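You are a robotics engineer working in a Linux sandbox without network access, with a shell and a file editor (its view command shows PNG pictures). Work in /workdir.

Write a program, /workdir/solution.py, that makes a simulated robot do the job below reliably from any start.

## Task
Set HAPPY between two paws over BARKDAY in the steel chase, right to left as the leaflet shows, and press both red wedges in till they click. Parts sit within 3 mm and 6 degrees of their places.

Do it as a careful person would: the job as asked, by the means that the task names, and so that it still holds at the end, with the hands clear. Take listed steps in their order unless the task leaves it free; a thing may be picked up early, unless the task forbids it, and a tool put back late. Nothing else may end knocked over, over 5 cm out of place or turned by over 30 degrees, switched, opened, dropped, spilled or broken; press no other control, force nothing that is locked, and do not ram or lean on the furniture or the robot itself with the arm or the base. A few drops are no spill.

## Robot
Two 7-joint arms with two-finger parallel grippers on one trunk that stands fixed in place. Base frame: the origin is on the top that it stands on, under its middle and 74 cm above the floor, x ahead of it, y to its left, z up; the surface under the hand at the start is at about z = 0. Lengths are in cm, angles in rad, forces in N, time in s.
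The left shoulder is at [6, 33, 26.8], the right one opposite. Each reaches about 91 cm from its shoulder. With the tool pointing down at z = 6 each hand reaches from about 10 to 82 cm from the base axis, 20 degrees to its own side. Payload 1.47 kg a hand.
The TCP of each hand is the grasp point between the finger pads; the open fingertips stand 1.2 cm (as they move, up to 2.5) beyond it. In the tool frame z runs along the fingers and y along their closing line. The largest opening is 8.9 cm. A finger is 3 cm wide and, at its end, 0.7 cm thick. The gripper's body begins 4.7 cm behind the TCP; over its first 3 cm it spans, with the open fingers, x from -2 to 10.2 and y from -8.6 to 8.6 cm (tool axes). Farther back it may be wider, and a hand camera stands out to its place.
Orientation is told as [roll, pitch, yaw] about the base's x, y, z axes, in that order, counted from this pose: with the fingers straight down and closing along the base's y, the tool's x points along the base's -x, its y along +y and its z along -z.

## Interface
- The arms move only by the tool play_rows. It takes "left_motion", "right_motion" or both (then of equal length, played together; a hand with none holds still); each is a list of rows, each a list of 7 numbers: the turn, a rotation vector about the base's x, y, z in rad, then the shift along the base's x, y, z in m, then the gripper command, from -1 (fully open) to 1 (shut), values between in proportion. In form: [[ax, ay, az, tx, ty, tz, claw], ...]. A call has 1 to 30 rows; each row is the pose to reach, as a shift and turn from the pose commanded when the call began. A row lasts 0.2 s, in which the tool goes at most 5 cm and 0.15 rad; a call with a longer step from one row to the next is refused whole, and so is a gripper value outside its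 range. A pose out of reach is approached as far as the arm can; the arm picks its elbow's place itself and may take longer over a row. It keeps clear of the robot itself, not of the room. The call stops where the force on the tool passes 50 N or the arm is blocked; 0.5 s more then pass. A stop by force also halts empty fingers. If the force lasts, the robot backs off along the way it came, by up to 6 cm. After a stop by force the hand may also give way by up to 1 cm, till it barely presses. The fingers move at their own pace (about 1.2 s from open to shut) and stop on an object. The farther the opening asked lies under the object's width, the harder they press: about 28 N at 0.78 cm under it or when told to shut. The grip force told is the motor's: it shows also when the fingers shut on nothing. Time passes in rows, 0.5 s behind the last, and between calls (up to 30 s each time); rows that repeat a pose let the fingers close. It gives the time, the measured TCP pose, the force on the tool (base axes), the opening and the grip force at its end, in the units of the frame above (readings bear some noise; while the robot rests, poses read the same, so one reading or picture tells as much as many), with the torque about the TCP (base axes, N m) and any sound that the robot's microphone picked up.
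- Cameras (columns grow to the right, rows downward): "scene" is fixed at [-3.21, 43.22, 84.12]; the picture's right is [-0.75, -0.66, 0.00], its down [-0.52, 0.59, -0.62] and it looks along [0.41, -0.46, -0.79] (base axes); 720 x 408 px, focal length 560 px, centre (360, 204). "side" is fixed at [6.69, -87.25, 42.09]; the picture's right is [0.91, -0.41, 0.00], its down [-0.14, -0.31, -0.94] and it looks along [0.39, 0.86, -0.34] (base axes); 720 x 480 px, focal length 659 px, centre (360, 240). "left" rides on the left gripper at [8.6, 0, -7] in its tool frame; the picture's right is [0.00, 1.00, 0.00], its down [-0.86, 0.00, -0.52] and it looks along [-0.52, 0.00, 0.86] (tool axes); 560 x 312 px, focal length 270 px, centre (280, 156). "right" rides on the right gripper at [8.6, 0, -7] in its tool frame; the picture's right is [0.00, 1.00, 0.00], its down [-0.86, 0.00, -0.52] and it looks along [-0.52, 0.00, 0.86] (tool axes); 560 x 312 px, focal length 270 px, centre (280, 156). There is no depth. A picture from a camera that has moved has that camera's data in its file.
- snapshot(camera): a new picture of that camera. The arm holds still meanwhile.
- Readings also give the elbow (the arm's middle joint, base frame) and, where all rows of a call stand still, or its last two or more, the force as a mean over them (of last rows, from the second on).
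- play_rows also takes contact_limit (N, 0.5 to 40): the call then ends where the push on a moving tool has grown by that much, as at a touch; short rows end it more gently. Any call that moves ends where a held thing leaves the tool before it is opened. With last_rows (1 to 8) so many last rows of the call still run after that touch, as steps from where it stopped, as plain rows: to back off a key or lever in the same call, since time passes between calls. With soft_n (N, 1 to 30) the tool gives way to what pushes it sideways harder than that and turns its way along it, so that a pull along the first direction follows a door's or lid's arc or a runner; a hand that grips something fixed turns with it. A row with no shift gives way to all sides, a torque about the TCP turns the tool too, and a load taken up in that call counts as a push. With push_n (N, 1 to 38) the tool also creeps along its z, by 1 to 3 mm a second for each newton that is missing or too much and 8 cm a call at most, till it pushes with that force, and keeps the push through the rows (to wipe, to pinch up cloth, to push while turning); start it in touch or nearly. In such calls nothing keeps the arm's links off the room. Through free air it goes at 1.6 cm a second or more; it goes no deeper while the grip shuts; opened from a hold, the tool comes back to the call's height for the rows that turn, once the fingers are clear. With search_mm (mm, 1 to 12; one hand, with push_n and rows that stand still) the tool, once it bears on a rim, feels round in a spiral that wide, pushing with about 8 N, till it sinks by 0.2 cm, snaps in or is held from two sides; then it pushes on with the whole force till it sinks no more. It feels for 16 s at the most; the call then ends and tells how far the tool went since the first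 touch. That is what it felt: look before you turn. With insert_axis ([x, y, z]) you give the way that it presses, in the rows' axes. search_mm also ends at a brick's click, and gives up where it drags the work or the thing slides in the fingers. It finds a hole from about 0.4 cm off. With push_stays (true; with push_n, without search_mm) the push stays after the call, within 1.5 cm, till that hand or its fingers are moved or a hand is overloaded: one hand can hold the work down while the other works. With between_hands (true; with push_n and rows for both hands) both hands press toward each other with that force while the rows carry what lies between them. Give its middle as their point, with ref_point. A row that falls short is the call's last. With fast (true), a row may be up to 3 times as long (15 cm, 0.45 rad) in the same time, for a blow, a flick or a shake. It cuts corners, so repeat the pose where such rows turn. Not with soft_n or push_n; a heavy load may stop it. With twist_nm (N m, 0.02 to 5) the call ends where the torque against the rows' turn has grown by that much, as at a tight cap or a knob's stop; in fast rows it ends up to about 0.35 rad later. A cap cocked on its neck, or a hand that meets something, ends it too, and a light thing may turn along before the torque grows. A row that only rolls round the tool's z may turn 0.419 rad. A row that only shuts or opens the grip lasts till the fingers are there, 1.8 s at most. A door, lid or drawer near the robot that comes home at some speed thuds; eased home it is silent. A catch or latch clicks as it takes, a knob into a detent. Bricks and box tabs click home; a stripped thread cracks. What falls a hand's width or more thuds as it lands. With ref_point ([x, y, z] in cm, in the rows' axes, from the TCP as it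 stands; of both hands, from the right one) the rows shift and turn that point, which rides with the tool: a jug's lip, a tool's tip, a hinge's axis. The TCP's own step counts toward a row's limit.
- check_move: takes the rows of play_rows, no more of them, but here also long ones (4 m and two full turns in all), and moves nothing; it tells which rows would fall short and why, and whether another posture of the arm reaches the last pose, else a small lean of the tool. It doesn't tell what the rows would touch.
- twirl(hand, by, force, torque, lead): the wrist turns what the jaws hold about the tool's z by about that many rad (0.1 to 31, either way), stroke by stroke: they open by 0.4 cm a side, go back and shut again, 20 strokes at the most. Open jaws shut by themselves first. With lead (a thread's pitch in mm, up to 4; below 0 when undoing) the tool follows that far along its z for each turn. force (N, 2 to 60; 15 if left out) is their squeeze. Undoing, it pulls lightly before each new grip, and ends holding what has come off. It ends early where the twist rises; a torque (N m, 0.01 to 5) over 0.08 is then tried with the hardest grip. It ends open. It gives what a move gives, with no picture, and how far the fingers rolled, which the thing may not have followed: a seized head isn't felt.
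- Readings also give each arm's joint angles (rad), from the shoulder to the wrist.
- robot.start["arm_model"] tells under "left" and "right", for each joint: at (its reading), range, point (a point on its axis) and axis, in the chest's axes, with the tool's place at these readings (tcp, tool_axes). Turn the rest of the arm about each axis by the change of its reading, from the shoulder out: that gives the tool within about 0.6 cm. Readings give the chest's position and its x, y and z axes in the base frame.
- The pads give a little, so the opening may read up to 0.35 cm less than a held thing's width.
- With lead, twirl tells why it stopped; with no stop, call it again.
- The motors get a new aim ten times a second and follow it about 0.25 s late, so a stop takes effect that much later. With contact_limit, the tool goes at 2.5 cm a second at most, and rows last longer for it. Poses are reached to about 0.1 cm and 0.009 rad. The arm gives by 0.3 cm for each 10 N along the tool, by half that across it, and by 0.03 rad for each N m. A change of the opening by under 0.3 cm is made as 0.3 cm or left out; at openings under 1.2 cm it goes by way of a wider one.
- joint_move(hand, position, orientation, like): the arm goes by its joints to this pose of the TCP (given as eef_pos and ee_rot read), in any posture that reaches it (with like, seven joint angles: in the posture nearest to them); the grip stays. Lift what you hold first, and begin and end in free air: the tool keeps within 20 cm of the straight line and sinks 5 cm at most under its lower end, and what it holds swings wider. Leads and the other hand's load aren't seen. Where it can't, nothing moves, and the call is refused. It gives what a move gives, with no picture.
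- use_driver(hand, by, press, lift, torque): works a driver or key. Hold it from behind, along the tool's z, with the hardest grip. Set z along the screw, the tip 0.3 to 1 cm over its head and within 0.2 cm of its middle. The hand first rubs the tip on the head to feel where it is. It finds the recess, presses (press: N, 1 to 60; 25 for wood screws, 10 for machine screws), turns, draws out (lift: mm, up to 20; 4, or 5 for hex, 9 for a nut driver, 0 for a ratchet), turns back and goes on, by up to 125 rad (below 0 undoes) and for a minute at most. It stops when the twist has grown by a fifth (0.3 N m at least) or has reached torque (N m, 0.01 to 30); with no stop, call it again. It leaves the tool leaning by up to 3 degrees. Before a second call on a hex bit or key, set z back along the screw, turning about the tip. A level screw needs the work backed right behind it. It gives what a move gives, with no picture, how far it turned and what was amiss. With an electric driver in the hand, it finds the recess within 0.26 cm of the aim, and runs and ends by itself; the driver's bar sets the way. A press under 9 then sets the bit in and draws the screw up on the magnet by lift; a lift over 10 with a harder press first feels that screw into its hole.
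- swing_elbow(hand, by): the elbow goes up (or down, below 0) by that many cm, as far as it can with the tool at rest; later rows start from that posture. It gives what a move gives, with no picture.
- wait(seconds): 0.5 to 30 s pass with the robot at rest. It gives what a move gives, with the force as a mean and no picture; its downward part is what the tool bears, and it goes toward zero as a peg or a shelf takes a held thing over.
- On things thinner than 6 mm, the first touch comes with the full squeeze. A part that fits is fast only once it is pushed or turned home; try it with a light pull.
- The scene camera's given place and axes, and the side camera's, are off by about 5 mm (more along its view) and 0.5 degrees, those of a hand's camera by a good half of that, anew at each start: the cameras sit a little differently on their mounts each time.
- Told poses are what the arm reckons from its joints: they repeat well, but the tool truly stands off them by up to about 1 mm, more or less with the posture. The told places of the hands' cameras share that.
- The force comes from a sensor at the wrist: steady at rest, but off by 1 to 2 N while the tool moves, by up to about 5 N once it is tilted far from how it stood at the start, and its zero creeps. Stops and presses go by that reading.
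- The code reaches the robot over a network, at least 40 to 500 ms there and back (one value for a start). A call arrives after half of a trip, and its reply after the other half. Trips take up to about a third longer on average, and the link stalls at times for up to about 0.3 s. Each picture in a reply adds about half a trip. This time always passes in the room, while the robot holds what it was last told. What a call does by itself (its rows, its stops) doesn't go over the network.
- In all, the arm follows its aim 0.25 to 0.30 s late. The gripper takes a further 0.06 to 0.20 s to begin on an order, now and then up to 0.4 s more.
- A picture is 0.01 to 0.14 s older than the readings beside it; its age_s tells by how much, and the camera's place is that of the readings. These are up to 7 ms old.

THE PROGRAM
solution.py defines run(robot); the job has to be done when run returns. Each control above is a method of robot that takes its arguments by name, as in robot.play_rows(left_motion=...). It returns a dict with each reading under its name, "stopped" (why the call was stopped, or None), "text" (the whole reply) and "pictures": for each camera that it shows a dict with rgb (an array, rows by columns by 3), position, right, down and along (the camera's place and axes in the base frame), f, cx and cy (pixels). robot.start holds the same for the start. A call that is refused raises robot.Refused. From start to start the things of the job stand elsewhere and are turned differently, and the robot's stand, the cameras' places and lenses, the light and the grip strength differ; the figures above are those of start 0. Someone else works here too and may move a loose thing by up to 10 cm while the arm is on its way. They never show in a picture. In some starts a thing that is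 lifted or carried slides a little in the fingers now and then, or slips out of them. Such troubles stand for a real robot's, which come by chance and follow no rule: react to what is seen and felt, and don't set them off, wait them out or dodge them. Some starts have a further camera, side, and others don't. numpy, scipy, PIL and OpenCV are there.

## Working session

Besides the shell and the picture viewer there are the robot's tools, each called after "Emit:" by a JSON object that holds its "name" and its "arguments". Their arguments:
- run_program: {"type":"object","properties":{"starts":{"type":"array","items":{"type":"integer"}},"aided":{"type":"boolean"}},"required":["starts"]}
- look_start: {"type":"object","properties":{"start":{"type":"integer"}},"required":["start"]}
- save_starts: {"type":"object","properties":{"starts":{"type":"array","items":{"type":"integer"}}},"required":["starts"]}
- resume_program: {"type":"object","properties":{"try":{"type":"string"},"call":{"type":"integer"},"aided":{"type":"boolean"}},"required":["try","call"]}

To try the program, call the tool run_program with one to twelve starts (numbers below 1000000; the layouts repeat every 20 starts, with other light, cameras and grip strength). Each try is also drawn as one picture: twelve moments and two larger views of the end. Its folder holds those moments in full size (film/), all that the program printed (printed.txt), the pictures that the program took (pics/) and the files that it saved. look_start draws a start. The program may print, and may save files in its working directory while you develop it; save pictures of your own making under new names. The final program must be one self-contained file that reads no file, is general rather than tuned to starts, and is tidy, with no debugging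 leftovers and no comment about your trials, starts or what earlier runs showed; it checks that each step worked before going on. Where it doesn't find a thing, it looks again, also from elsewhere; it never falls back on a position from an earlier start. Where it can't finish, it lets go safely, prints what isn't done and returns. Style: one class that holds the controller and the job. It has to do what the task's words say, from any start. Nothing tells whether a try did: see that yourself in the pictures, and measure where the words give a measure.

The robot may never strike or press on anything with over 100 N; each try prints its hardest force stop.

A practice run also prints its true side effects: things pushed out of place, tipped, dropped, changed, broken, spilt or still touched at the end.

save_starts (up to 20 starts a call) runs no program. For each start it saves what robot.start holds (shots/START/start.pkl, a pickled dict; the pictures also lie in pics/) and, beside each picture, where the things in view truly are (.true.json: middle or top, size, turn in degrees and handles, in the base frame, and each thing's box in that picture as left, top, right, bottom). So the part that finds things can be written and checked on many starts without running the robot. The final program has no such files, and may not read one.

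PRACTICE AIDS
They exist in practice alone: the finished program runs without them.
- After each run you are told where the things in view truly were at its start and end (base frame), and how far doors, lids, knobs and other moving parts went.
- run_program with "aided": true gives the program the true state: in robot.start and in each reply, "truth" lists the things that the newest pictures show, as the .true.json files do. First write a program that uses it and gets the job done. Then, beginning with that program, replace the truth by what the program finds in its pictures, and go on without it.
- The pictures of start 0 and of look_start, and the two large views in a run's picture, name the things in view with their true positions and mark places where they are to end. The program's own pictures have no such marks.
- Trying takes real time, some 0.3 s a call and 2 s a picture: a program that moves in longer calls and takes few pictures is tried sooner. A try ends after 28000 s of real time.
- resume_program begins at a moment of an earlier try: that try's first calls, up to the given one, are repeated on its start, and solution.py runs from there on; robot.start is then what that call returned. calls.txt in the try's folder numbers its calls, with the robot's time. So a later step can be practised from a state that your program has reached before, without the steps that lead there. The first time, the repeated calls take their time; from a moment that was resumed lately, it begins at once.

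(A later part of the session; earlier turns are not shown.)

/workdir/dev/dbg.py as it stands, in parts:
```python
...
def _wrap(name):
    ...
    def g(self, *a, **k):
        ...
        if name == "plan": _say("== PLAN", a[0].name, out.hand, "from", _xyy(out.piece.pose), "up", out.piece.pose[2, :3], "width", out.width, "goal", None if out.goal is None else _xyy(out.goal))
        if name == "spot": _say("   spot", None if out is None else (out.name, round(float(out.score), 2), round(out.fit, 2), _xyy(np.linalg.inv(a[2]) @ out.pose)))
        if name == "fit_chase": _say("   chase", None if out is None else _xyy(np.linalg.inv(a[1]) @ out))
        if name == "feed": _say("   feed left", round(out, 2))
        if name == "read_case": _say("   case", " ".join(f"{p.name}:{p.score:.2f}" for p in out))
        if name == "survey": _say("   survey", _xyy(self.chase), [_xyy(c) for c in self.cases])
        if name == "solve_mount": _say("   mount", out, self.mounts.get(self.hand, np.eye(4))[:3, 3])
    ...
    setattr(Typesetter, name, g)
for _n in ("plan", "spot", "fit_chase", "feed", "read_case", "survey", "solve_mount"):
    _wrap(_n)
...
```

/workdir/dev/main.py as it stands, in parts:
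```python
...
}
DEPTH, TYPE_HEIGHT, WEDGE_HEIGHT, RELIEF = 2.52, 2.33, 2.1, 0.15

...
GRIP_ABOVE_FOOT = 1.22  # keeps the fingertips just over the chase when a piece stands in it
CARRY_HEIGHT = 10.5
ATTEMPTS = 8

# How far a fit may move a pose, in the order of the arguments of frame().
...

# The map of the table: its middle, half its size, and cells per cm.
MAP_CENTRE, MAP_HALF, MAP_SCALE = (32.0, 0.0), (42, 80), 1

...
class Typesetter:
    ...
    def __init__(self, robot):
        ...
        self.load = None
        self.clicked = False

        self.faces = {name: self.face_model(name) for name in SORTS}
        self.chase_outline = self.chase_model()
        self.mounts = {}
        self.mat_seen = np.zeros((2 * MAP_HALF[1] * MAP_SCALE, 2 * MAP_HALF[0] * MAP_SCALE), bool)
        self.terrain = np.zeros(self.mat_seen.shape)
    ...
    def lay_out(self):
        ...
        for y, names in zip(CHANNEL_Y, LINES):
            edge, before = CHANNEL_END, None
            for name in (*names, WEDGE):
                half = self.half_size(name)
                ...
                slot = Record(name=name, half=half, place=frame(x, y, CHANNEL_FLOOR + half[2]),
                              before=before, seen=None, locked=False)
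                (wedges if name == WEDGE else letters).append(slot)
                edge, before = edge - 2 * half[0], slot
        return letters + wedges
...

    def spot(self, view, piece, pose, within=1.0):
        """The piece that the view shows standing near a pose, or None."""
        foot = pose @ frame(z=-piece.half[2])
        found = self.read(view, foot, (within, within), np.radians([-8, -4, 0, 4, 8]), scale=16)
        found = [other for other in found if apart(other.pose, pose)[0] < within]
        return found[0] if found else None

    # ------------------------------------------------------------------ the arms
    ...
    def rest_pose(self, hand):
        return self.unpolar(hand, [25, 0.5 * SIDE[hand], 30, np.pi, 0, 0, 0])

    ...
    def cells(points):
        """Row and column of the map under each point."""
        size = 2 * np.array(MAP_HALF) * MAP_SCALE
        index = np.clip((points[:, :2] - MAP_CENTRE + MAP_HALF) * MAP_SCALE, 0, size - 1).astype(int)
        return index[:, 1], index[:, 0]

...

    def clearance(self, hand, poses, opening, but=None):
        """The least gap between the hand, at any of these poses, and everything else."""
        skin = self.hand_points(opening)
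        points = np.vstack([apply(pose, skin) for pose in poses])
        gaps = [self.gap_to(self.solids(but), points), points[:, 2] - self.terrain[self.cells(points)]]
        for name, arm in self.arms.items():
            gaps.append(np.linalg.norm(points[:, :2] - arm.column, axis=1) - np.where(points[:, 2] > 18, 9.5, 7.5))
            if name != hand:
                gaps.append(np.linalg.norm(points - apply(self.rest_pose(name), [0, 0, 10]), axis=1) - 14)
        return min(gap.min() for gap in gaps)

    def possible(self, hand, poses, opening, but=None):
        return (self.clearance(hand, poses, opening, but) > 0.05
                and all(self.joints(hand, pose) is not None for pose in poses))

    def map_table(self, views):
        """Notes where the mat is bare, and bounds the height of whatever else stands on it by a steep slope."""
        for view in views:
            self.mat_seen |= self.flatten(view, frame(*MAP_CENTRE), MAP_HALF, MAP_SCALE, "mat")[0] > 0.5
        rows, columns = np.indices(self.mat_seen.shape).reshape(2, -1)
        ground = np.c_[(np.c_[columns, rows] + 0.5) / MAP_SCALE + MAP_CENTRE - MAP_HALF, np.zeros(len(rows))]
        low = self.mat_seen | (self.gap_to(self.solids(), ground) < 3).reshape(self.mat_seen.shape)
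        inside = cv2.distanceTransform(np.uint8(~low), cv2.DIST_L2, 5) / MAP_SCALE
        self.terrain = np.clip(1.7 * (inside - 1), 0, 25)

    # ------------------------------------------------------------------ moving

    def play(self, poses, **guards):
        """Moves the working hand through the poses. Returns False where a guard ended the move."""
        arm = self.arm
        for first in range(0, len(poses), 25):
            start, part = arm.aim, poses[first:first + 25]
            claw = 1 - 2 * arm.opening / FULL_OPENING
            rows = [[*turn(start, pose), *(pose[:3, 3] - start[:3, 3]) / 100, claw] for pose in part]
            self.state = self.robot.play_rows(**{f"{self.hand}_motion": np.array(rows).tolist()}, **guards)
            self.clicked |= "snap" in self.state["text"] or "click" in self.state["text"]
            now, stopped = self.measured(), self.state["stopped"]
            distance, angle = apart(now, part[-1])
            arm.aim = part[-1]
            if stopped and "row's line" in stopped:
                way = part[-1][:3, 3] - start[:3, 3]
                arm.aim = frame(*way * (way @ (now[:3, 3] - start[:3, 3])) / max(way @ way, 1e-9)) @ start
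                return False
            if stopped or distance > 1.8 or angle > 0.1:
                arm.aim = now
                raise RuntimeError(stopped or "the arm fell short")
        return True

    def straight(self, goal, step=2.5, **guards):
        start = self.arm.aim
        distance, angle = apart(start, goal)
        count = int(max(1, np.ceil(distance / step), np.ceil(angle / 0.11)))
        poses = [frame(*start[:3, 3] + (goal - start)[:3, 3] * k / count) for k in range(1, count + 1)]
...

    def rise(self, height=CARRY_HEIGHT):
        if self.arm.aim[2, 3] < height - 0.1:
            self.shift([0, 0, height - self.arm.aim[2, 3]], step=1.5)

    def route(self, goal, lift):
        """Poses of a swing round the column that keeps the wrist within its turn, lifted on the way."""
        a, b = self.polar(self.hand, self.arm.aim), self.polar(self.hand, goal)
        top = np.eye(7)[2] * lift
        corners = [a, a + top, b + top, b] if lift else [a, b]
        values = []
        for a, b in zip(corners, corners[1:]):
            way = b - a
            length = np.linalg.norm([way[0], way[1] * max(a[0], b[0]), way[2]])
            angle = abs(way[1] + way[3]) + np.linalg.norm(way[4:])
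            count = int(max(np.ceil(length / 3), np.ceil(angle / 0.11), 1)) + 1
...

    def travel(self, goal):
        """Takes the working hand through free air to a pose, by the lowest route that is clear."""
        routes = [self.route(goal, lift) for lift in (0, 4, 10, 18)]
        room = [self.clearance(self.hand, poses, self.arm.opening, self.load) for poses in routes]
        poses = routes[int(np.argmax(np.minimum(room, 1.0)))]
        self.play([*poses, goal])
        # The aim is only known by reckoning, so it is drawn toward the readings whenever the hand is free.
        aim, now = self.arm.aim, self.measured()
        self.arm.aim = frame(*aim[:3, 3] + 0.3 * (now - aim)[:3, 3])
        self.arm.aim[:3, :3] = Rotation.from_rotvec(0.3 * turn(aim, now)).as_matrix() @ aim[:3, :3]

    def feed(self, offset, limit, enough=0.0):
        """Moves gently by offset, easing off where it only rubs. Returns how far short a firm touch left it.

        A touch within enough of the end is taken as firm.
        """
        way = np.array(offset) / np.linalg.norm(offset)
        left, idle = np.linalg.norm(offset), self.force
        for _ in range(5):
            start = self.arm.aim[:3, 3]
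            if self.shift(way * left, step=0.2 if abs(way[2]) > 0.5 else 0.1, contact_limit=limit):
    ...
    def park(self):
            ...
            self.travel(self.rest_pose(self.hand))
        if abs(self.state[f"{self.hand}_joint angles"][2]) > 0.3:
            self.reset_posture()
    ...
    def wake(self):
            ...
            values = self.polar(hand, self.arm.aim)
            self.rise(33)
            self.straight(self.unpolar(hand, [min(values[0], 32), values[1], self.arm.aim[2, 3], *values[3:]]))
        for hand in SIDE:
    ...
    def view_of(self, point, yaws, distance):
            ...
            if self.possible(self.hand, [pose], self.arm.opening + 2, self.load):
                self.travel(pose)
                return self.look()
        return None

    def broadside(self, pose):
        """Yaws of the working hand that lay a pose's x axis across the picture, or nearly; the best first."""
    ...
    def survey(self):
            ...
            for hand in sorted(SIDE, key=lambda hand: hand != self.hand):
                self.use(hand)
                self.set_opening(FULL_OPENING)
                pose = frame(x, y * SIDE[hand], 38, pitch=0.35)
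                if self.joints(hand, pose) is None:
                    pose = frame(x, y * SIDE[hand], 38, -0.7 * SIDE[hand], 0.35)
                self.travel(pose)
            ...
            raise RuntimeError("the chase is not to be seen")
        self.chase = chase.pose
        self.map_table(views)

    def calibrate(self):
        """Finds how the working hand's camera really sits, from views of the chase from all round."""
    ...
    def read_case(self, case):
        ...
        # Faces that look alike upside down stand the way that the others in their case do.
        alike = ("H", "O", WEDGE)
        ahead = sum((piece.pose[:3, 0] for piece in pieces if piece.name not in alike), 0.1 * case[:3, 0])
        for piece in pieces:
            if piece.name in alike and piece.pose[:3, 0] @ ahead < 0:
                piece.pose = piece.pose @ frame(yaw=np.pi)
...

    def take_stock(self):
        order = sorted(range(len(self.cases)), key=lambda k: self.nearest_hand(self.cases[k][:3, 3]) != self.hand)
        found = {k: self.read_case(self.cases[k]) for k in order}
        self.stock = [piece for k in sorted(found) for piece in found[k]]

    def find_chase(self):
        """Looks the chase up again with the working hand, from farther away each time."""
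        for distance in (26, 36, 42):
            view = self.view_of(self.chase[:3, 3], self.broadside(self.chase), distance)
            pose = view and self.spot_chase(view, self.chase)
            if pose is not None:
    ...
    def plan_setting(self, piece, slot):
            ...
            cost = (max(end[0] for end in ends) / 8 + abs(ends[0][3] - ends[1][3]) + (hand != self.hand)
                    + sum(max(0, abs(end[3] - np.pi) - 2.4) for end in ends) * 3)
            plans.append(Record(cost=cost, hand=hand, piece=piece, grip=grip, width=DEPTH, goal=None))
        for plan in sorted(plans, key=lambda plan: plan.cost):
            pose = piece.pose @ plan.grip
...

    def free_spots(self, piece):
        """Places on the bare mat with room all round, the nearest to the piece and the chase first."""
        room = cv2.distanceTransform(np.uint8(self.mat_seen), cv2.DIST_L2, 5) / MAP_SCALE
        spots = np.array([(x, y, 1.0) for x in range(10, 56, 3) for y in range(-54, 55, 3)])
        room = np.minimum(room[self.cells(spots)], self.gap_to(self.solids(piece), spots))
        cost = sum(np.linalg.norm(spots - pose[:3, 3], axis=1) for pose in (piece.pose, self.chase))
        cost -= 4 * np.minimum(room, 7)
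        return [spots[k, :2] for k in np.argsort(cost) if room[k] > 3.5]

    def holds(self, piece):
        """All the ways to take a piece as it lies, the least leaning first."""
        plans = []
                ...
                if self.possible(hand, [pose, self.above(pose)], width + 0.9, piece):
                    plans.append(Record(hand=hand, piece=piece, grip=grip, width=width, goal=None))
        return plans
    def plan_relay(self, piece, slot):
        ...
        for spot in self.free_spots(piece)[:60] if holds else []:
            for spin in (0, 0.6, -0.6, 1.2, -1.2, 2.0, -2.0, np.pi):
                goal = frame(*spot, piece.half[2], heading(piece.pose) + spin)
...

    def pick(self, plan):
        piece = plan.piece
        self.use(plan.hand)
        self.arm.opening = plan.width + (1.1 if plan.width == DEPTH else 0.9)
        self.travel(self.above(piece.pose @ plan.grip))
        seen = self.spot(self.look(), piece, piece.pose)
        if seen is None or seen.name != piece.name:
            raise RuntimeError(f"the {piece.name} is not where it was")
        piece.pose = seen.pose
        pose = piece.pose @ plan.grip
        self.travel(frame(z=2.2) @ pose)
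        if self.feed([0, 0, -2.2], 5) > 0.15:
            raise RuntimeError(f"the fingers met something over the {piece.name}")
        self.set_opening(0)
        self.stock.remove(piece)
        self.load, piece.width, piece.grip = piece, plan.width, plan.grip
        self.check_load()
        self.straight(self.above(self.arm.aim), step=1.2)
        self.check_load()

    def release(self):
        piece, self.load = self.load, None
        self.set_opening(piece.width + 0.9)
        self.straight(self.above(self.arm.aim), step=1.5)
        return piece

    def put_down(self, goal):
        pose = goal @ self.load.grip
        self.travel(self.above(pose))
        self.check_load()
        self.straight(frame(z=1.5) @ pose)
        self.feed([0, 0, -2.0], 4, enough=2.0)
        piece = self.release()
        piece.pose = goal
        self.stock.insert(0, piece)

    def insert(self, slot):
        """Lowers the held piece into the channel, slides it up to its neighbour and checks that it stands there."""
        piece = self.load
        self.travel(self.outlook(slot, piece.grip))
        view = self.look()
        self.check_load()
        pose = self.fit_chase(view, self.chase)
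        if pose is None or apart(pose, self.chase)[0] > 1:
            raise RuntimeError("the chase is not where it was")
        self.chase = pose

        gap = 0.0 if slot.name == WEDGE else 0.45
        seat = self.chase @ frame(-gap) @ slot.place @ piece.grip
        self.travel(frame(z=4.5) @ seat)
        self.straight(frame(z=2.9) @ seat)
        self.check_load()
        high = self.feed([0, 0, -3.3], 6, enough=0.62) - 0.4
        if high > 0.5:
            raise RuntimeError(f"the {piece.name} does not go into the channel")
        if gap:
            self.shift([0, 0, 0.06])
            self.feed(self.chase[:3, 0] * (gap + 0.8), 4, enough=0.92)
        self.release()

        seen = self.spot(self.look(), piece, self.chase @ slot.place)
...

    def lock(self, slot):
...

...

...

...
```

```bash
cd /workdir; cp dev/main.py dev/main_v1.py; python3 - <<'E'
import re
s=open('dev/main.py').read()
def sub(a,b,n=1):
    global s
    assert s.count(a)>=1,a
    assert n!=1 or s.count(a)==1,(s.count(a),a)
    s=s.replace(a,b)
def method(name,new):
    """replace a method (with its decorators) by new text"""
    global s
    m=re.search(r'(    @\w+\n)?    def '+name+r'\(.*?(?=\n    def |\n    @|\n    # ---|\n\ndef )',s,re.S)
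    assert m,name
    s=s[:m.start()]+new.strip('\n')+('\n' if new.strip() else '')+s[m.end():] if new.strip() else s[:m.start()]+s[m.end()+1:]

sub('CARRY_HEIGHT = 10.5\n','CARRY_HEIGHT = 10.5\nNEAREST = 23.0  # to its column that an upright hand can work at any height\n')
sub('''        self.clicked = False

        self.faces''','''        self.slot = None

        self.faces''')
sub('''            edge, before = CHANNEL_END, None
''','''            edge = CHANNEL_END
''')
sub('''                              before=before, seen=None, locked=False)''','''                              seen=None, locked=False, tried=[])''')
sub('edge, before = edge - 2 * half[0], slot','edge -= 2 * half[0]')

method('read','''
    def stamps(self, view, plane, scale):
        """What each sort looks like on a level from this view: as (name, picture) pairs."""
        stamps = [(name, self.stencil(face.polygons, face.window, scale)) for name, face in self.faces.items()]
        # A wedge is red all over, so it may show with the wall that faces the camera.
        wedge, eye = self.faces[WEDGE], apply(np.linalg.inv(plane), view.pose[:3, 3])
        corners = np.vstack([wedge.polygons[0], wedge.polygons[0] + 1.3 * eye[:2] / eye[2]])
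        hull = cv2.convexHull(corners.astype(np.float32))[:, 0]
        return stamps + [(WEDGE, self.stencil([hull], wedge.window, scale))]

    def read(self, view, plane, half, yaws, scale=12):
        """The pieces that stand face up on a plane, within half of its origin and at one of the yaws."""
        hits = []
        for yaw, wedges in product(yaws, (False, True)):
            height = WEDGE_HEIGHT if wedges else TYPE_HEIGHT - RELIEF / 2
            level = plane @ frame(z=height, yaw=yaw)
            span = np.abs(frame(yaw=yaw)[:2, :2]) @ half + 2.5
            image, seen = self.flatten(view, level, span, scale, "red" if wedges else "ink", "open")
            for name, stamp in self.stamps(view, level, scale):
                if (name == WEDGE) != wedges:
                    continue
                score = cv2.matchTemplate(image, stamp, cv2.TM_CCOEFF_NORMED)
                contrast = cv2.matchTemplate(image, stamp, cv2.TM_CCOEFF) / (stamp.var() * stamp.size)
                shown = cv2.matchTemplate(seen, np.ones_like(stamp), cv2.TM_CCORR) / stamp.size
                score[(contrast < (0.4 if wedges else 12)) | (shown < (0.7 if wedges else 0.97))] = 0
                peaks = (score > 0.62) & (score == cv2.dilate(score, np.ones((scale, scale))))
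                for row, column in zip(*np.nonzero(peaks)):
                    x, y = (np.array([column, row]) - (np.array(score.shape[::-1]) - 1) / 2) / scale
                    pose = level @ frame(x, y, self.half_size(name)[2] - height)
                    hits.append(Record(name=name, half=self.half_size(name), pose=pose, score=score[row, column]))
        pieces = []
        for hit in sorted(hits, key=lambda hit: -hit.score):
            if all(apart(hit.pose, piece.pose)[0] > 1.4 for piece in pieces):
                pieces.append(hit)
        for piece in pieces:
            reaches = (5, 3, 1.5) if piece.name == WEDGE else (3, 2, 1.5)
            piece.pose, (edges,) = self.fit(view, piece.pose, [self.faces[piece.name].outline], reaches)
            piece.fit = edges.hits / max(edges.shown, 1)
        return [piece for piece in pieces if piece.fit + 2 * piece.score > 2.1]
''')
method('spot','''
    def spot(self, view, piece, pose, within=1.0):
        """The pose in which the view shows a piece standing near the expected one, or None."""
        found = self.read(view, pose @ frame(z=-piece.half[2]), (within, within), np.radians([-8, -4, 0, 4, 8]), 16)
        found = [other for other in found if apart(other.pose, pose)[0] < within]
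        return found[0].pose if found and found[0].name == piece.name else None
''')
sub('[25, 0.5 * SIDE[hand], 30, np.pi, 0, 0, 0]','[25, 0.15 * SIDE[hand], 34, np.pi, 0, 0, 0]')
method('clearance','''
    def clearance(self, hand, poses, opening, but=None):
        """The least gap between the hand, at any of these poses, and everything else."""
        skin = self.hand_points(opening)
        points = np.vstack([apply(pose, skin) for pose in poses])
        gaps = [self.gap_to(self.solids(but), points), points[:, 2] - self.terrain[self.cells(points)]]
        high = points[:, 2] > 18
        for name, arm in self.arms.items():
            gaps.append(np.linalg.norm(points[:, :2] - arm.column, axis=1) - np.where(high, 9.5, 7.5))
            if name != hand:
                shoulder = arm.column - [0, 6.5 * SIDE[name]]
                gaps.append(np.linalg.norm(points[high, :2] - shoulder, axis=1) - 7)
                gaps.append(np.linalg.norm(points - apply(self.rest_pose(name), [0, 0, 10]), axis=1) - 12)
        return np.concatenate(gaps).min()
''')
method('map_table','''
    def map_table(self, views):
        """Notes where the mat is bare, and bounds the height of whatever else stands on it.

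        Unknown things count as steep heaps; beyond the chase they rise on and on, as the leaflet and the wall do.
        """
        for view in views:
            self.mat_seen |= self.flatten(view, frame(*MAP_CENTRE), MAP_HALF, 1, "mat")[0] > 0.5
        rows, columns = np.indices(self.mat_seen.shape)
        ground = np.dstack([columns, rows, 0 * rows]) + np.r_[np.subtract(MAP_CENTRE, MAP_HALF) + 0.5, 0]
        near_known = self.gap_to(self.solids(), ground.reshape(-1, 3)).reshape(rows.shape) < 2.5
        unknown = cv2.morphologyEx(np.uint8(~(self.mat_seen | near_known)), cv2.MORPH_OPEN, np.ones((4, 4)))
        heaps = np.minimum(cv2.distanceTransform(unknown, cv2.DIST_L2, 5), 8)
        beyond = (unknown > 0) & (ground[..., 0] > self.chase[0, 3] + 5)
        depth = columns - np.maximum.accumulate(np.where(beyond, 0, columns), axis=1)
        self.terrain = 1.75 * np.maximum(np.maximum(heaps, cv2.dilate(np.float32(depth), np.ones((7, 1)))) - 1, 0)
''')
sub('MAP_CENTRE, MAP_HALF, MAP_SCALE = (32.0, 0.0), (42, 80), 1','MAP_CENTRE, MAP_HALF = (32.0, 0.0), (42, 80)')
sub('# The map of the table: its middle, half its size, and cells per cm.','# The map of the table, in cells of 1 cm: its middle and half its size.')
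sub('np.zeros((2 * MAP_HALF[1] * MAP_SCALE, 2 * MAP_HALF[0] * MAP_SCALE), bool)','np.zeros((2 * MAP_HALF[1], 2 * MAP_HALF[0]), bool)')
sub('''        size = 2 * np.array(MAP_HALF) * MAP_SCALE
        index = np.clip((points[:, :2] - MAP_CENTRE + MAP_HALF) * MAP_SCALE, 0, size - 1).astype(int)
''','''        index = np.clip(points[:, :2] - MAP_CENTRE + MAP_HALF, 0, 2 * np.array(MAP_HALF) - 1).astype(int)
''')
method('play','''
    def play(self, poses, **guards):
        """Moves the working hand through the poses. Returns False where a touch ended the move."""
        arm = self.arm
        for first in range(0, len(poses), 25):
            start, part = arm.aim, poses[first:first + 25]
            claw = 1 - 2 * arm.opening / FULL_OPENING
            rows = [[*turn(start, pose), *(pose[:3, 3] - start[:3, 3]) / 100, claw] for pose in part]
            self.state = self.robot.play_rows(**{f"{self.hand}_motion": np.array(rows).tolist()}, **guards)
            if self.slot and "snap" in self.state["text"]:
                self.slot.locked = True
            now, stopped = self.measured(), self.state["stopped"]
            distance, angle = apart(now, part[-1])
            arm.aim = part[-1]
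            if stopped and "row's line" in stopped:
                way = part[-1][:3, 3] - start[:3, 3]
                arm.aim = frame(*way * (way @ (now[:3, 3] - start[:3, 3])) / max(way @ way, 1e-9)) @ start
                return False
            if "search_mm" in guards:
                arm.aim = now
            elif stopped or distance > 1.8 or angle > 0.1:
                arm.aim = now
                raise RuntimeError(stopped or "the arm fell short")
        return True
''')
method('rise','''
    def rise(self, height=CARRY_HEIGHT):
        if self.arm.aim[2, 3] < height - 0.1:
            self.shift([0, 0, height - self.arm.aim[2, 3]], step=1.5)
            self.settle()

    def settle(self):
        """The aim is only known by reckoning, so it is drawn toward the readings whenever the hand is free."""
        aim, now = self.arm.aim, self.measured()
        distance, angle = apart(aim, now)
        share = 1.0 if distance > 0.2 or angle > 0.02 else 0.3
        self.arm.aim = frame(*aim[:3, 3] + share * (now - aim)[:3, 3])
        self.arm.aim[:3, :3] = Rotation.from_rotvec(share * turn(aim, now)).as_matrix() @ aim[:3, :3]
''')
method('route','''
    def route(self, stops):
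        """Poses along straight legs between polar stops, bent round the column, the wrist kept within its turn."""
        legs = []
        for a, b in zip(stops, stops[1:]):
            leg = np.linspace(a, b, 40)
            line = np.linspace(a[0] * np.exp(1j * a[1]), b[0] * np.exp(1j * b[1]), 40)
            leg[:, 0], leg[:, 1] = np.maximum(np.abs(line), np.minimum(leg[:, 0], NEAREST)), np.angle(line)
            legs.append(leg)
        path = np.vstack(legs)
        step = np.diff(path, axis=0)
        length = np.linalg.norm([step[:, 0], step[:, 1] * path[1:, 0], step[:, 2]], axis=0)
        angle = np.abs(step[:, 1] + step[:, 3]) + np.linalg.norm(step[:, 4:], axis=1)
        rows = np.r_[0, np.cumsum(np.maximum(length / 3, angle / 0.11) + 1e-6)]
        count = int(np.ceil(rows[-1])) + 1
        pace = np.minimum(2, np.minimum(np.arange(count) + 1, count - np.arange(count)))
        marks = np.cumsum(pace) / pace.sum() * rows[-1]
        return [self.unpolar(self.hand, values) for values in zip(*(np.interp(marks, rows, v) for v in path.T))]
''')
method('travel','''
    def travel(self, goal):
        """Takes the working hand through free air to a pose: directly, or else upright and as low as is clear."""
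        ends = [self.polar(self.hand, pose) for pose in (self.arm.aim, goal)]
        at_ends = self.clearance(self.hand, [self.arm.aim, goal], self.arm.opening, self.load) - 0.1
        best, most = None, min(at_ends, 0)
        for lift in (None, 0, 4, 10, 18):
            via = [] if lift is None else [np.r_[max(r, NEAREST), bearing, max(z, CARRY_HEIGHT) + lift, twist, 0, 0, 0]
                                           for r, bearing, z, twist, *_ in ends]
            poses = self.route([ends[0], *via, ends[1]])
            room = self.clearance(self.hand, poses, self.arm.opening, self.load)
            if room > most and all(self.joints(self.hand, pose) is not None for pose in poses[2:-2:3]):
                best, most = poses, room
                if room > min(at_ends, 1.5):
                    break
        if best is None:
            raise RuntimeError("there is no clear way for the hand")
        self.play([*best, goal])
        self.settle()
''')
sub('''        if abs(self.state[f"{self.hand}_joint angles"][2]) > 0.3:''','''        if abs(self.state[f"{self.hand}_joint angles"][2]) > 0.15:''')
sub('''            self.rise(33)
''','''            self.rise(34)
''')

# looking round
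sub('''        self.chase = chase.pose
        self.map_table(views)
''','''        self.chase = chase.pose
        self.mat_seen[:] = False
        self.map_table(views)
''')
method('take_stock','''
    def take_stock(self):
        """Reads the cases and the chase anew; pieces that were stood on the mat stay on the list."""
        stood, self.stock = [piece for piece in self.stock if piece.pose[2, 3] < 1.5], []
        order = sorted(range(len(self.cases)), key=lambda k: self.nearest_hand(self.cases[k][:3, 3]) != self.hand)
        found = {k: self.read_case(self.cases[k]) for k in order}
        self.stock = stood + [piece for k in sorted(found) for piece in found[k]]
        if any(slot.tried for slot in self.slots):
            self.proof_read()
''')
method('find_chase','''
    def find_chase(self, skip=0):
        """Looks the chase up again with the working hand, from farther away each time."""
        for distance in (26, 36, 42):
            view = self.view_of(self.chase[:3, 3], self.broadside(self.chase)[skip:], distance)
            pose = view and self.spot_chase(view, self.chase)
            if pose is not None:
                self.chase = pose
                self.map_table([view])
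                return view
        raise RuntimeError("the chase is not to be found")

    def in_place(self, slot, pose):
        """Whether a piece stands in its slot: down in the channel, square, and up against its neighbour."""
        local = np.linalg.inv(self.chase @ slot.place) @ pose
        return abs(local[0, 3]) < 0.28 and abs(local[1, 3]) < 0.22 and abs(heading(local)) < 0.09

    def proof_read(self):
        """Reads what stands in the chase. Returns whether all that was set is still in its place."""
        filled = [slot for slot in self.slots if slot.seen is not None]
        for slot in self.slots:
            slot.seen = None
        for skip in range(3):
            view, spare = self.find_chase(skip), []
            for piece in self.read(view, self.chase @ frame(z=CHANNEL_FLOOR), (CHANNEL_END, 3), (0, np.pi)):
                poses = [piece.pose] + [piece.pose @ frame(yaw=np.pi)] * (piece.name in ALIKE_UPSIDE_DOWN)
                places = [(slot, pose) for slot in self.slots for pose in poses
                          if slot.name == piece.name and self.in_place(slot, pose)]
                for slot, pose in places:
                    slot.seen = np.linalg.inv(self.chase) @ pose
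                spare += [piece] * (not places)
            if not spare and all(slot.seen is not None for slot in filled):
                return True
        taken = [self.chase @ slot.seen for slot in self.slots if slot.seen is not None]
        self.stock[:0] = [piece for piece in spare if all(apart(piece.pose, pose)[0] > 1 for pose in taken)]
        return all(slot.seen is not None for slot in filled)
''')
sub('''        alike = ("H", "O", WEDGE)
        ahead = sum((piece.pose[:3, 0] for piece in pieces if piece.name not in alike), 0.1 * case[:3, 0])
        for piece in pieces:
            if piece.name in alike and''','''        ahead = sum((piece.pose[:3, 0] for piece in pieces if piece.name not in ALIKE_UPSIDE_DOWN), 0.1 * case[:3, 0])
        for piece in pieces:
            if piece.name in ALIKE_UPSIDE_DOWN and''')
sub('DEPTH, TYPE_HEIGHT,','ALIKE_UPSIDE_DOWN = ("H", "O", WEDGE)\nDEPTH, TYPE_HEIGHT,')

# planning
sub('''                    + sum(max(0, abs(end[3] - np.pi) - 2.4) for end in ends) * 3)
            plans.append(Record(cost=cost, hand=hand, piece=piece, grip=grip, width=DEPTH, goal=None))''',
'''                    + sum(max(0, abs(end[3] - np.pi) - 2.4) for end in ends) * 3
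                    + 2 * slot.tried.count((hand, flip)))
            plans.append(Record(cost=cost, hand=hand, flip=flip, piece=piece, grip=grip, width=DEPTH, goal=None))''')
method('free_spots','''
    def free_spots(self, piece):
        """Places on the bare mat that have room all round and lie well away from the columns; the best first."""
        room = cv2.distanceTransform(np.uint8(self.mat_seen), cv2.DIST_L2, 5)
        spots = np.array([(x, y, 1.0) for x in range(15, 56, 2) for y in range(-54, 55, 2)])
        room = np.minimum(room[self.cells(spots)], self.gap_to(self.solids(piece), spots))
        radius = np.min([np.linalg.norm(spots[:, :2] - arm.column, axis=1) for arm in self.arms.values()], axis=0)
        cost = np.linalg.norm(spots - self.chase[:3, 3], axis=1) + 0.3 * np.linalg.norm(spots - piece.pose[:3, 3], axis=1)
        cost -= 5 * np.minimum(room, 7)
        return [spots[k, :2] for k in np.argsort(cost) if room[k] > 3.5 and radius[k] > NEAREST]
''')
sub('plans.append(Record(hand=hand, piece=piece, grip=grip, width=width, goal=None))','plans.append(Record(hand=hand, flip=None, piece=piece, grip=grip, width=width, goal=None))')

# handling
method('pick','''
    def pick(self, plan):
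        piece = plan.piece
        self.use(plan.hand)
        self.arm.opening = plan.width + (1.1 if plan.width == DEPTH else 0.9)
        self.travel(self.above(piece.pose @ plan.grip))
        seen = self.spot(self.look(), piece, piece.pose)
        if seen is None:
            self.stock.remove(piece)
            raise RuntimeError(f"the {piece.name} is not where it was")
        piece.pose = seen
        self.straight(frame(z=2.2) @ piece.pose @ plan.grip, step=1.5)
        if self.feed([0, 0, -2.2], 5) > 0.15:
            raise RuntimeError(f"the fingers met something over the {piece.name}")
        self.set_opening(0)
        self.stock.remove(piece)
        self.load, piece.width, piece.grip = piece, plan.width, plan.grip
        self.check_load()
        self.straight(self.above(self.arm.aim), step=1.2)
        self.check_load()
''')
sub('''        self.straight(self.above(self.arm.aim), step=1.5)
        return piece''','''        self.straight(self.above(self.arm.aim), step=1.5)
        self.settle()
        return piece''')
method('put_down','''
    def put_down(self, goal):
        """Stands the held piece on the mat."""
        pose = goal @ self.load.grip
        self.travel(self.above(pose))
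        self.check_load()
        self.straight(frame(z=3.5) @ pose)
        if self.feed([0, 0, -4.0], 4, enough=4.0) > 1.7:
            self.mat_seen[self.cells(goal[None, :3, 3])] = False
            raise RuntimeError("the spot on the mat is not free")
        piece = self.release()
        piece.pose = goal
        self.stock.insert(0, piece)

    def put_aside(self):
        """Stands the held piece on the nearest free spot that its grip allows."""
        piece = self.load
        yaw = heading(self.arm.aim @ np.linalg.inv(piece.grip))
        for spot, spin in product(self.free_spots(piece)[:60], SPINS):
            goal = frame(*spot, piece.half[2], yaw + spin)
            if self.possible(self.hand, [goal @ piece.grip, self.above(goal @ piece.grip)], piece.width + 0.9):
                self.put_down(goal)
                return
        raise RuntimeError("there is no free spot on the mat")
''')
sub('for spin in (0, 0.6, -0.6, 1.2, -1.2, 2.0, -2.0, np.pi):','for spin in SPINS:')
sub('ATTEMPTS = 8\n','SPINS = (0, 0.6, -0.6, 1.2, -1.2, 2.0, -2.0, np.pi)\nATTEMPTS = 8\n')
method('insert','''
    def insert(self, slot):
        """Lowers the held piece into the channel, tight against its neighbour, and checks that it stands there."""
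        piece = self.load
        self.travel(self.outlook(slot, piece.grip))
        view = self.look()
        self.check_load()
        pose = self.fit_chase(view, self.chase)
        if pose is None or apart(pose, self.chase)[0] > 1:
            raise RuntimeError("the chase is not where it was")
        self.chase = pose

        along, gap = self.chase[:3, 0], 0.5
        seat = self.chase @ frame(-gap) @ slot.place @ piece.grip
        self.straight(frame(z=3.2) @ seat, step=1.2)
        self.check_load()
        if slot.name == WEDGE:
            # It fills all the room that is left, so it is brought up to the line before it goes down.
            self.feed([0, 0, -1.8], 4, enough=1.8)
            self.feed(along * (gap + 0.5), 3, enough=gap + 0.5)
        self.sink(seat[2, 3])
        if slot.name != WEDGE:
            self.shift([0, 0, 0.06])
            self.feed(along * (gap + 0.8), 4, enough=0.92)
        self.check_load()
        self.release()

        seen = self.spot(self.look(), piece, self.chase @ slot.place)
        if seen is None or not self.in_place(slot, seen):
            raise RuntimeError(f"the {piece.name} is not seen in its place")
        slot.seen = np.linalg.inv(self.chase) @ seen

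    def sink(self, height):
        """Lowers the held piece till the hand is at the height of its seat, feeling for the channel if it catches."""
        high = self.feed([0, 0, height - 0.4 - self.arm.aim[2, 3]], 6, enough=0.75) - 0.4
        if 0.45 < high < 1.8:
            self.play([self.arm.aim] * 2, push_n=9, search_mm=4)
        elif not -0.35 < high < 1.8:
            raise RuntimeError(f"the {self.load.name} does not find the floor of the channel")
''')
sub('''        self.use(hand)
        self.find_chase()
        self.arm.opening = 0
''','''        self.use(hand)
        if not self.proof_read():
            raise RuntimeError("the lines are not as they were set")
        self.arm.opening = 0
''')
sub('''(self.clicked and push > 10):
                break
        self.arm.aim = self.arm.aim.copy()
        self.rise()
        slot.locked = self.clicked
''','''(slot.locked and push > 10):
                break
        self.rise()
        self.set_opening(4.0)
''')
method('advance','''
    def advance(self, slot):
        """One step toward a filled slot."""
        self.slot = slot
        if slot.seen is not None:
            self.lock(slot)
            return
        plan = self.plan(slot)
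        slot.tried.append((plan.hand, plan.flip))
        slot.locked = False
        self.pick(plan)
        if plan.goal is None:
            self.insert(slot)
        else:
            self.put_down(plan.goal)
''')
method('work','''
    def free_hand(self):
        """Gets the working hand empty and clear of the table."""
        if self.load and not self.holding():
            self.load = None
        if not self.load:
            self.set_opening(max(self.state[f"{self.hand}_opening"], 3.4))
        self.rise()
        if self.load:
            self.find_chase()
            self.put_aside()

    def get_bearings(self):
        self.survey()
        for hand in sorted(SIDE, key=lambda hand: hand != self.hand):
            if hand not in self.mounts:
                self.use(hand)
                self.calibrate()
        self.take_stock()

    def work(self):
        self.wake()
        for _ in range(ATTEMPTS):
            try:
                self.free_hand()
                self.get_bearings()
                while self.open_slots():
                    self.advance(self.open_slots()[0])
                if self.proof_read():
                    break
            except (RuntimeError, self.robot.Refused) as trouble:
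                print(f"Taking stock again: {trouble}")
        self.park()
        for slot in self.open_slots():
            print(f"Not done: the {slot.name} in line {1 if slot.place[1, 3] > 0 else 2}")
''')
open('dev/main.py','w').write(s)
d=open('dev/dbg.py').read()
d=d.replace('''None if out is None else (out.name, round(float(out.score), 2), round(out.fit, 2), _xyy(np.linalg.inv(a[2]) @ out.pose)))''','''None if out is None else _xyy(np.linalg.inv(a[2]) @ out))
        if name == "read": _say("   read", " ".join(f"{p.name}:{p.score:.2f}/{p.fit:.2f}" for p in out))
        if name == "proof_read": _say("   proof", out, [None if x.seen is None else (round(float(x.seen[0, 3] - x.place[0, 3]), 2), round(float(x.seen[1, 3] - x.place[1, 3]), 2)) for x in self.slots])''')
d=d.replace('''        if name == "read_case": _say("   case", " ".join(f"{p.name}:{p.score:.2f}" for p in out))\n''','').replace('"read_case", "survey"','"read", "proof_read", "survey"')
open('dev/dbg.py','w').write(d)
E
grep -n MAP_SCALE dev/main.py; export PYTHONPATH=dev:$PYTHONPATH; cat > tmp/t7.py <<'E'
from off import *
import copy
def restore(t,d):
    for k,v in d['self'].items(): setattr(t,k,copy.deepcopy(v))
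    for s in t.slots:
        if not hasattr(s,'tried'): s.tried=[]
ims=[]
for i in (1,2,3,5,12,17):
    t=setter(i); fs=sorted(glob.glob(f'runs/011_start{i}/*.pkl')); D=[load(f) for f in fs]
    V=[view(t,d) for d in D if d['who'].endswith('survey')]
    t.chase=t.match_chase(V,frame(*MAP_CENTRE),MAP_HALF).pose; t.cases=t.match_cases(V); t.map_table(V)
    im=cv2.applyColorMap(np.uint8(np.clip(t.terrain*6,0,255)),cv2.COLORMAP_TURBO)[...,::-1].copy(); im[t.mat_seen&(t.terrain==0)]=(0,110,0)
    ims.append(cv2.resize(im,None,fx=3,fy=3,interpolation=cv2.INTER_NEAREST)[::-1])
    print(i,[round(t.clearance(h,[t.rest_pose(h)],8.9),1) for h in SIDE],[t.joints(h,t.rest_pose(h)) is not None for h in SIDE])
    for d in D:
        restore(t,d)
        if d['who'].endswith('read_case>view_of'):
            v=view(t,d); case=min(t.cases,key=lambda c:apart(c,t.measured())[0]); t0=time.time()
            P=t.read(v,case@frame(z=POCKET_FLOOR),CASE_HALF,np.radians([s+k for s in (0,180) for k in (-4,0,4)]))
            print('   ',' '.join(f'{p.name[:3]}:{p.score:.2f}/{p.fit:.2f}' for p in P),round(time.time()-t0,1))
        if d['who'].endswith('pick'):
            v=view(t,d); p=min(t.stock,key=lambda p:apart(p.pose,t.measured())[0])
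            if p.name==WEDGE:
                P=t.read(v,p.pose@frame(z=-p.half[2]),(1,1),np.radians([-8,-4,0,4,8]),16); print('   wedge',[(q.name,round(q.score,2),round(q.fit,2),xyy(np.linalg.inv(p.pose)@q.pose)) for q in P])
        if 'lock' in d['who']:
            v=view(t,d); t.chase=t.fit_chase(v,t.chase); P=t.read(v,t.chase@frame(z=CHANNEL_FLOOR),(CHANNEL_END,3),(0,np.pi))
            print('   proof',' '.join(f'{p.name[:3]}:{p.score:.2f}/{p.fit:.2f}/{[t.in_place(s,p.pose) or t.in_place(s,p.pose@frame(yaw=np.pi)) for s in t.slots if s.name==p.name].count(True)}' for p in P))
sheet(ims,6)
E
python3 tmp/t7.py
```

```text
1 [np.float64(10.5), np.float64(10.5)] [True, True]
    H:0.97/1.00 Y:0.95/1.00 A:0.95/1.00 paw:0.94/1.00 D:0.93/1.00 W:0.93/1.00 R:0.91/1.00 P:0.91/1.00 F:0.90/1.00 wed:0.90/1.00 0.5
    wed:0.97/1.00 A:0.94/0.98 A:0.94/0.98 O:0.93/1.00 Y:0.92/1.00 B:0.92/1.00 paw:0.91/0.97 K:0.91/1.00 E:0.90/1.00 P:0.88/0.98 0.6
   wedge [('wedge', np.float32(0.98), 1.0, array([ 0.04, -0.  ,  0.  ,  0.78]))]
   proof Y:0.94/1.00/1 H:0.93/1.00/1 A:0.93/1.00/1 Y:0.92/1.00/1 paw:0.92/1.00/1 wed:0.92/1.00/1 A:0.92/1.00/1 A:0.92/0.98/1 P:0.92/0.95/1 B:0.91/1.00/1 K:0.91/1.00/1 R:0.91/1.00/1 D:0.91/1.00/1 P:0.90/1.00/1 paw:0.89/1.00/1
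   wedge [('wedge', np.float32(0.95), 1.0, array([ 0.03, -0.07,  0.  , -0.56]))]
   proof A:0.95/1.00/1 Y:0.95/1.00/1 wed:0.95/1.00/1 H:0.95/1.00/1 R:0.95/1.00/1 Y:0.95/1.00/1 K:0.94/1.00/1 wed:0.94/1.00/1 D:0.94/1.00/1 A:0.94/1.00/1 A:0.94/1.00/1 P:0.93/1.00/1 P:0.91/1.00/1 B:0.91/1.00/1 paw:0.90/1.00/1 paw:0.88/0.99/1
2 [np.float64(10.5), np.float64(10.5)] [True, True]
    D:0.94/1.00 A:0.94/1.00 H:0.94/1.00 W:0.92/0.98 P:0.92/1.00 Y:0.91/1.00 paw:0.91/1.00 F:0.88/1.00 wed:0.87/1.00 R:0.87/1.00 0.5
    wed:0.96/1.00 A:0.95/1.00 Y:0.94/1.00 K:0.94/1.00 A:0.94/1.00 paw:0.93/1.00 O:0.93/1.00 E:0.93/1.00 P:0.91/1.00 B:0.88/0.95 0.5
   wedge [('wedge', np.float32(0.98), 1.0, array([ 0.26,  0.11,  0.  , -0.37]))]
3 [np.float64(10.5), np.float64(10.5)] [True, True]
    H:0.97/1.00 Y:0.95/1.00 F:0.95/1.00 A:0.95/1.00 paw:0.95/1.00 D:0.94/1.00 W:0.94/1.00 R:0.93/1.00 P:0.93/1.00 wed:0.84/1.00 0.5
    wed:0.96/1.00 A:0.96/1.00 Y:0.95/1.00 A:0.94/0.98 P:0.93/1.00 K:0.92/0.97 B:0.91/1.00 O:0.91/0.99 paw:0.90/1.00 E:0.90/0.97 0.5
5 [np.float64(10.5), np.float64(10.5)] [True, True]
    D:0.93/0.78 wed:0.93/1.00 H:0.92/0.99 A:0.92/0.82 paw:0.92/0.85 Y:0.91/1.00 P:0.89/0.69 W:0.89/0.96 R:0.89/0.85 F:0.89/1.00 0.6
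    wed:0.97/1.00 Y:0.94/0.67 A:0.94/0.97 A:0.94/0.80 O:0.91/0.86 B:0.91/1.00 K:0.90/0.88 paw:0.88/0.71 E:0.87/0.88 P:0.87/0.81 0.5
12 [np.float64(10.5), np.float64(10.5)] [True, True]
    D:0.95/1.00 Y:0.95/1.00 A:0.93/0.98 H:0.93/1.00 F:0.93/1.00 wed:0.92/1.00 paw:0.92/1.00 W:0.89/0.97 P:0.88/1.00 R:0.87/0.97 0.5
    wed:0.98/1.00 Y:0.94/0.86 A:0.94/0.97 A:0.92/0.89 O:0.91/0.96 B:0.90/0.99 paw:0.89/0.74 E:0.89/0.88 K:0.87/0.80 P:0.84/0.73 0.6
17 [np.float64(10.5), np.float64(10.5)] [True, True]
    H:0.93/1.00 D:0.92/0.66 wed:0.91/1.00 A:0.91/0.83 paw:0.89/0.83 P:0.88/0.68 W:0.87/0.94 Y:0.86/1.00 F:0.86/0.98 R:0.84/0.93 0.6
    wed:0.98/1.00 A:0.95/0.98 Y:0.94/0.98 A:0.94/1.00 paw:0.93/0.97 O:0.92/1.00 B:0.92/1.00 E:0.91/1.00 P:0.89/1.00 K:0.88/0.97 0.5
   wedge [('wedge', np.float32(0.97), 1.0, array([-0.11, -0.2 ,  0.  ,  0.91]))]
```

View /workdir/tmp/a.png

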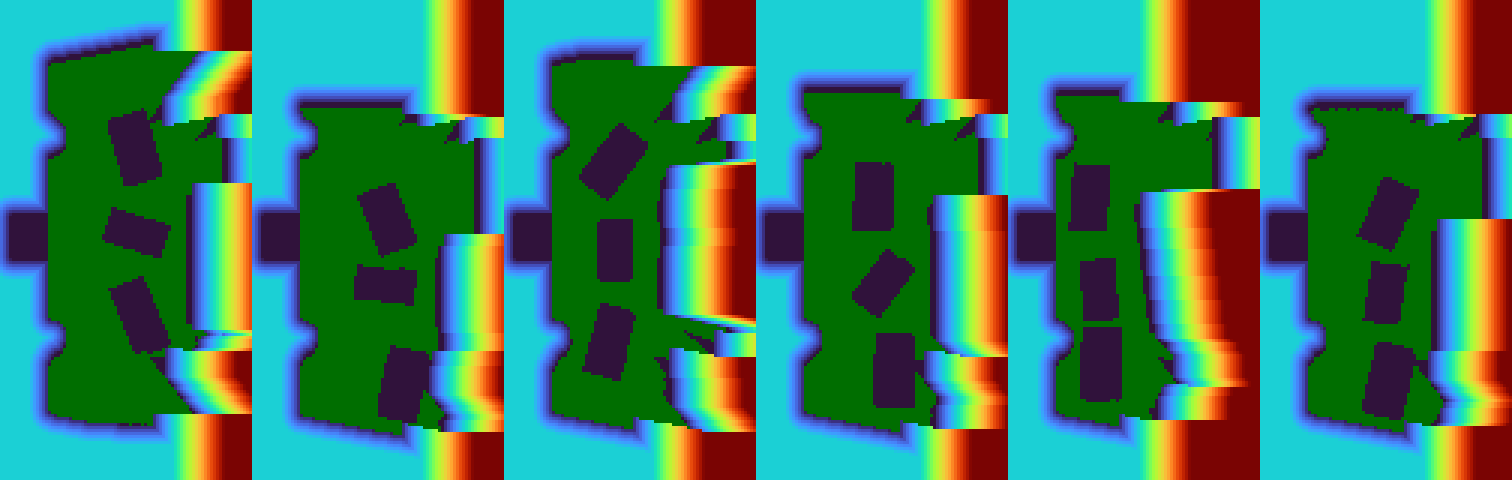

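```bash
cd /workdir; python3 - <<'E'
s=open('dev/main.py').read()
s=s.replace('''                self.travel(pose)
                return self.look()
''','''                self.travel(pose)
                view = self.look()
                self.map_table([view])
                return view
''').replace('''                self.chase = pose
                self.map_table([view])
''','''                self.chase = pose
''')
open('dev/main.py','w').write(s)
E
cat > dev/sum.sh <<'E'
#!/bin/bash
# usage: sum.sh run
for d in /workdir/runs/$1_start*; do echo "== $(basename $d): plans $(grep -c '== PLAN' $d/log.txt) relays $(grep '== PLAN' $d/log.txt | grep -vc 'goal None') searches $(grep -c 'first touch' $d/log.txt) snaps $(grep -c 'heard.*snap' $d/log.txt)"; grep -n '^!!\|heard' $d/log.txt | grep -v 'heard.*snap' | cut -c1-200 | head -${2:-6}; done
E
chmod +x dev/sum.sh; cat dev/main.py dev/dbg.py > solution.py
```

```text
(no output)
```

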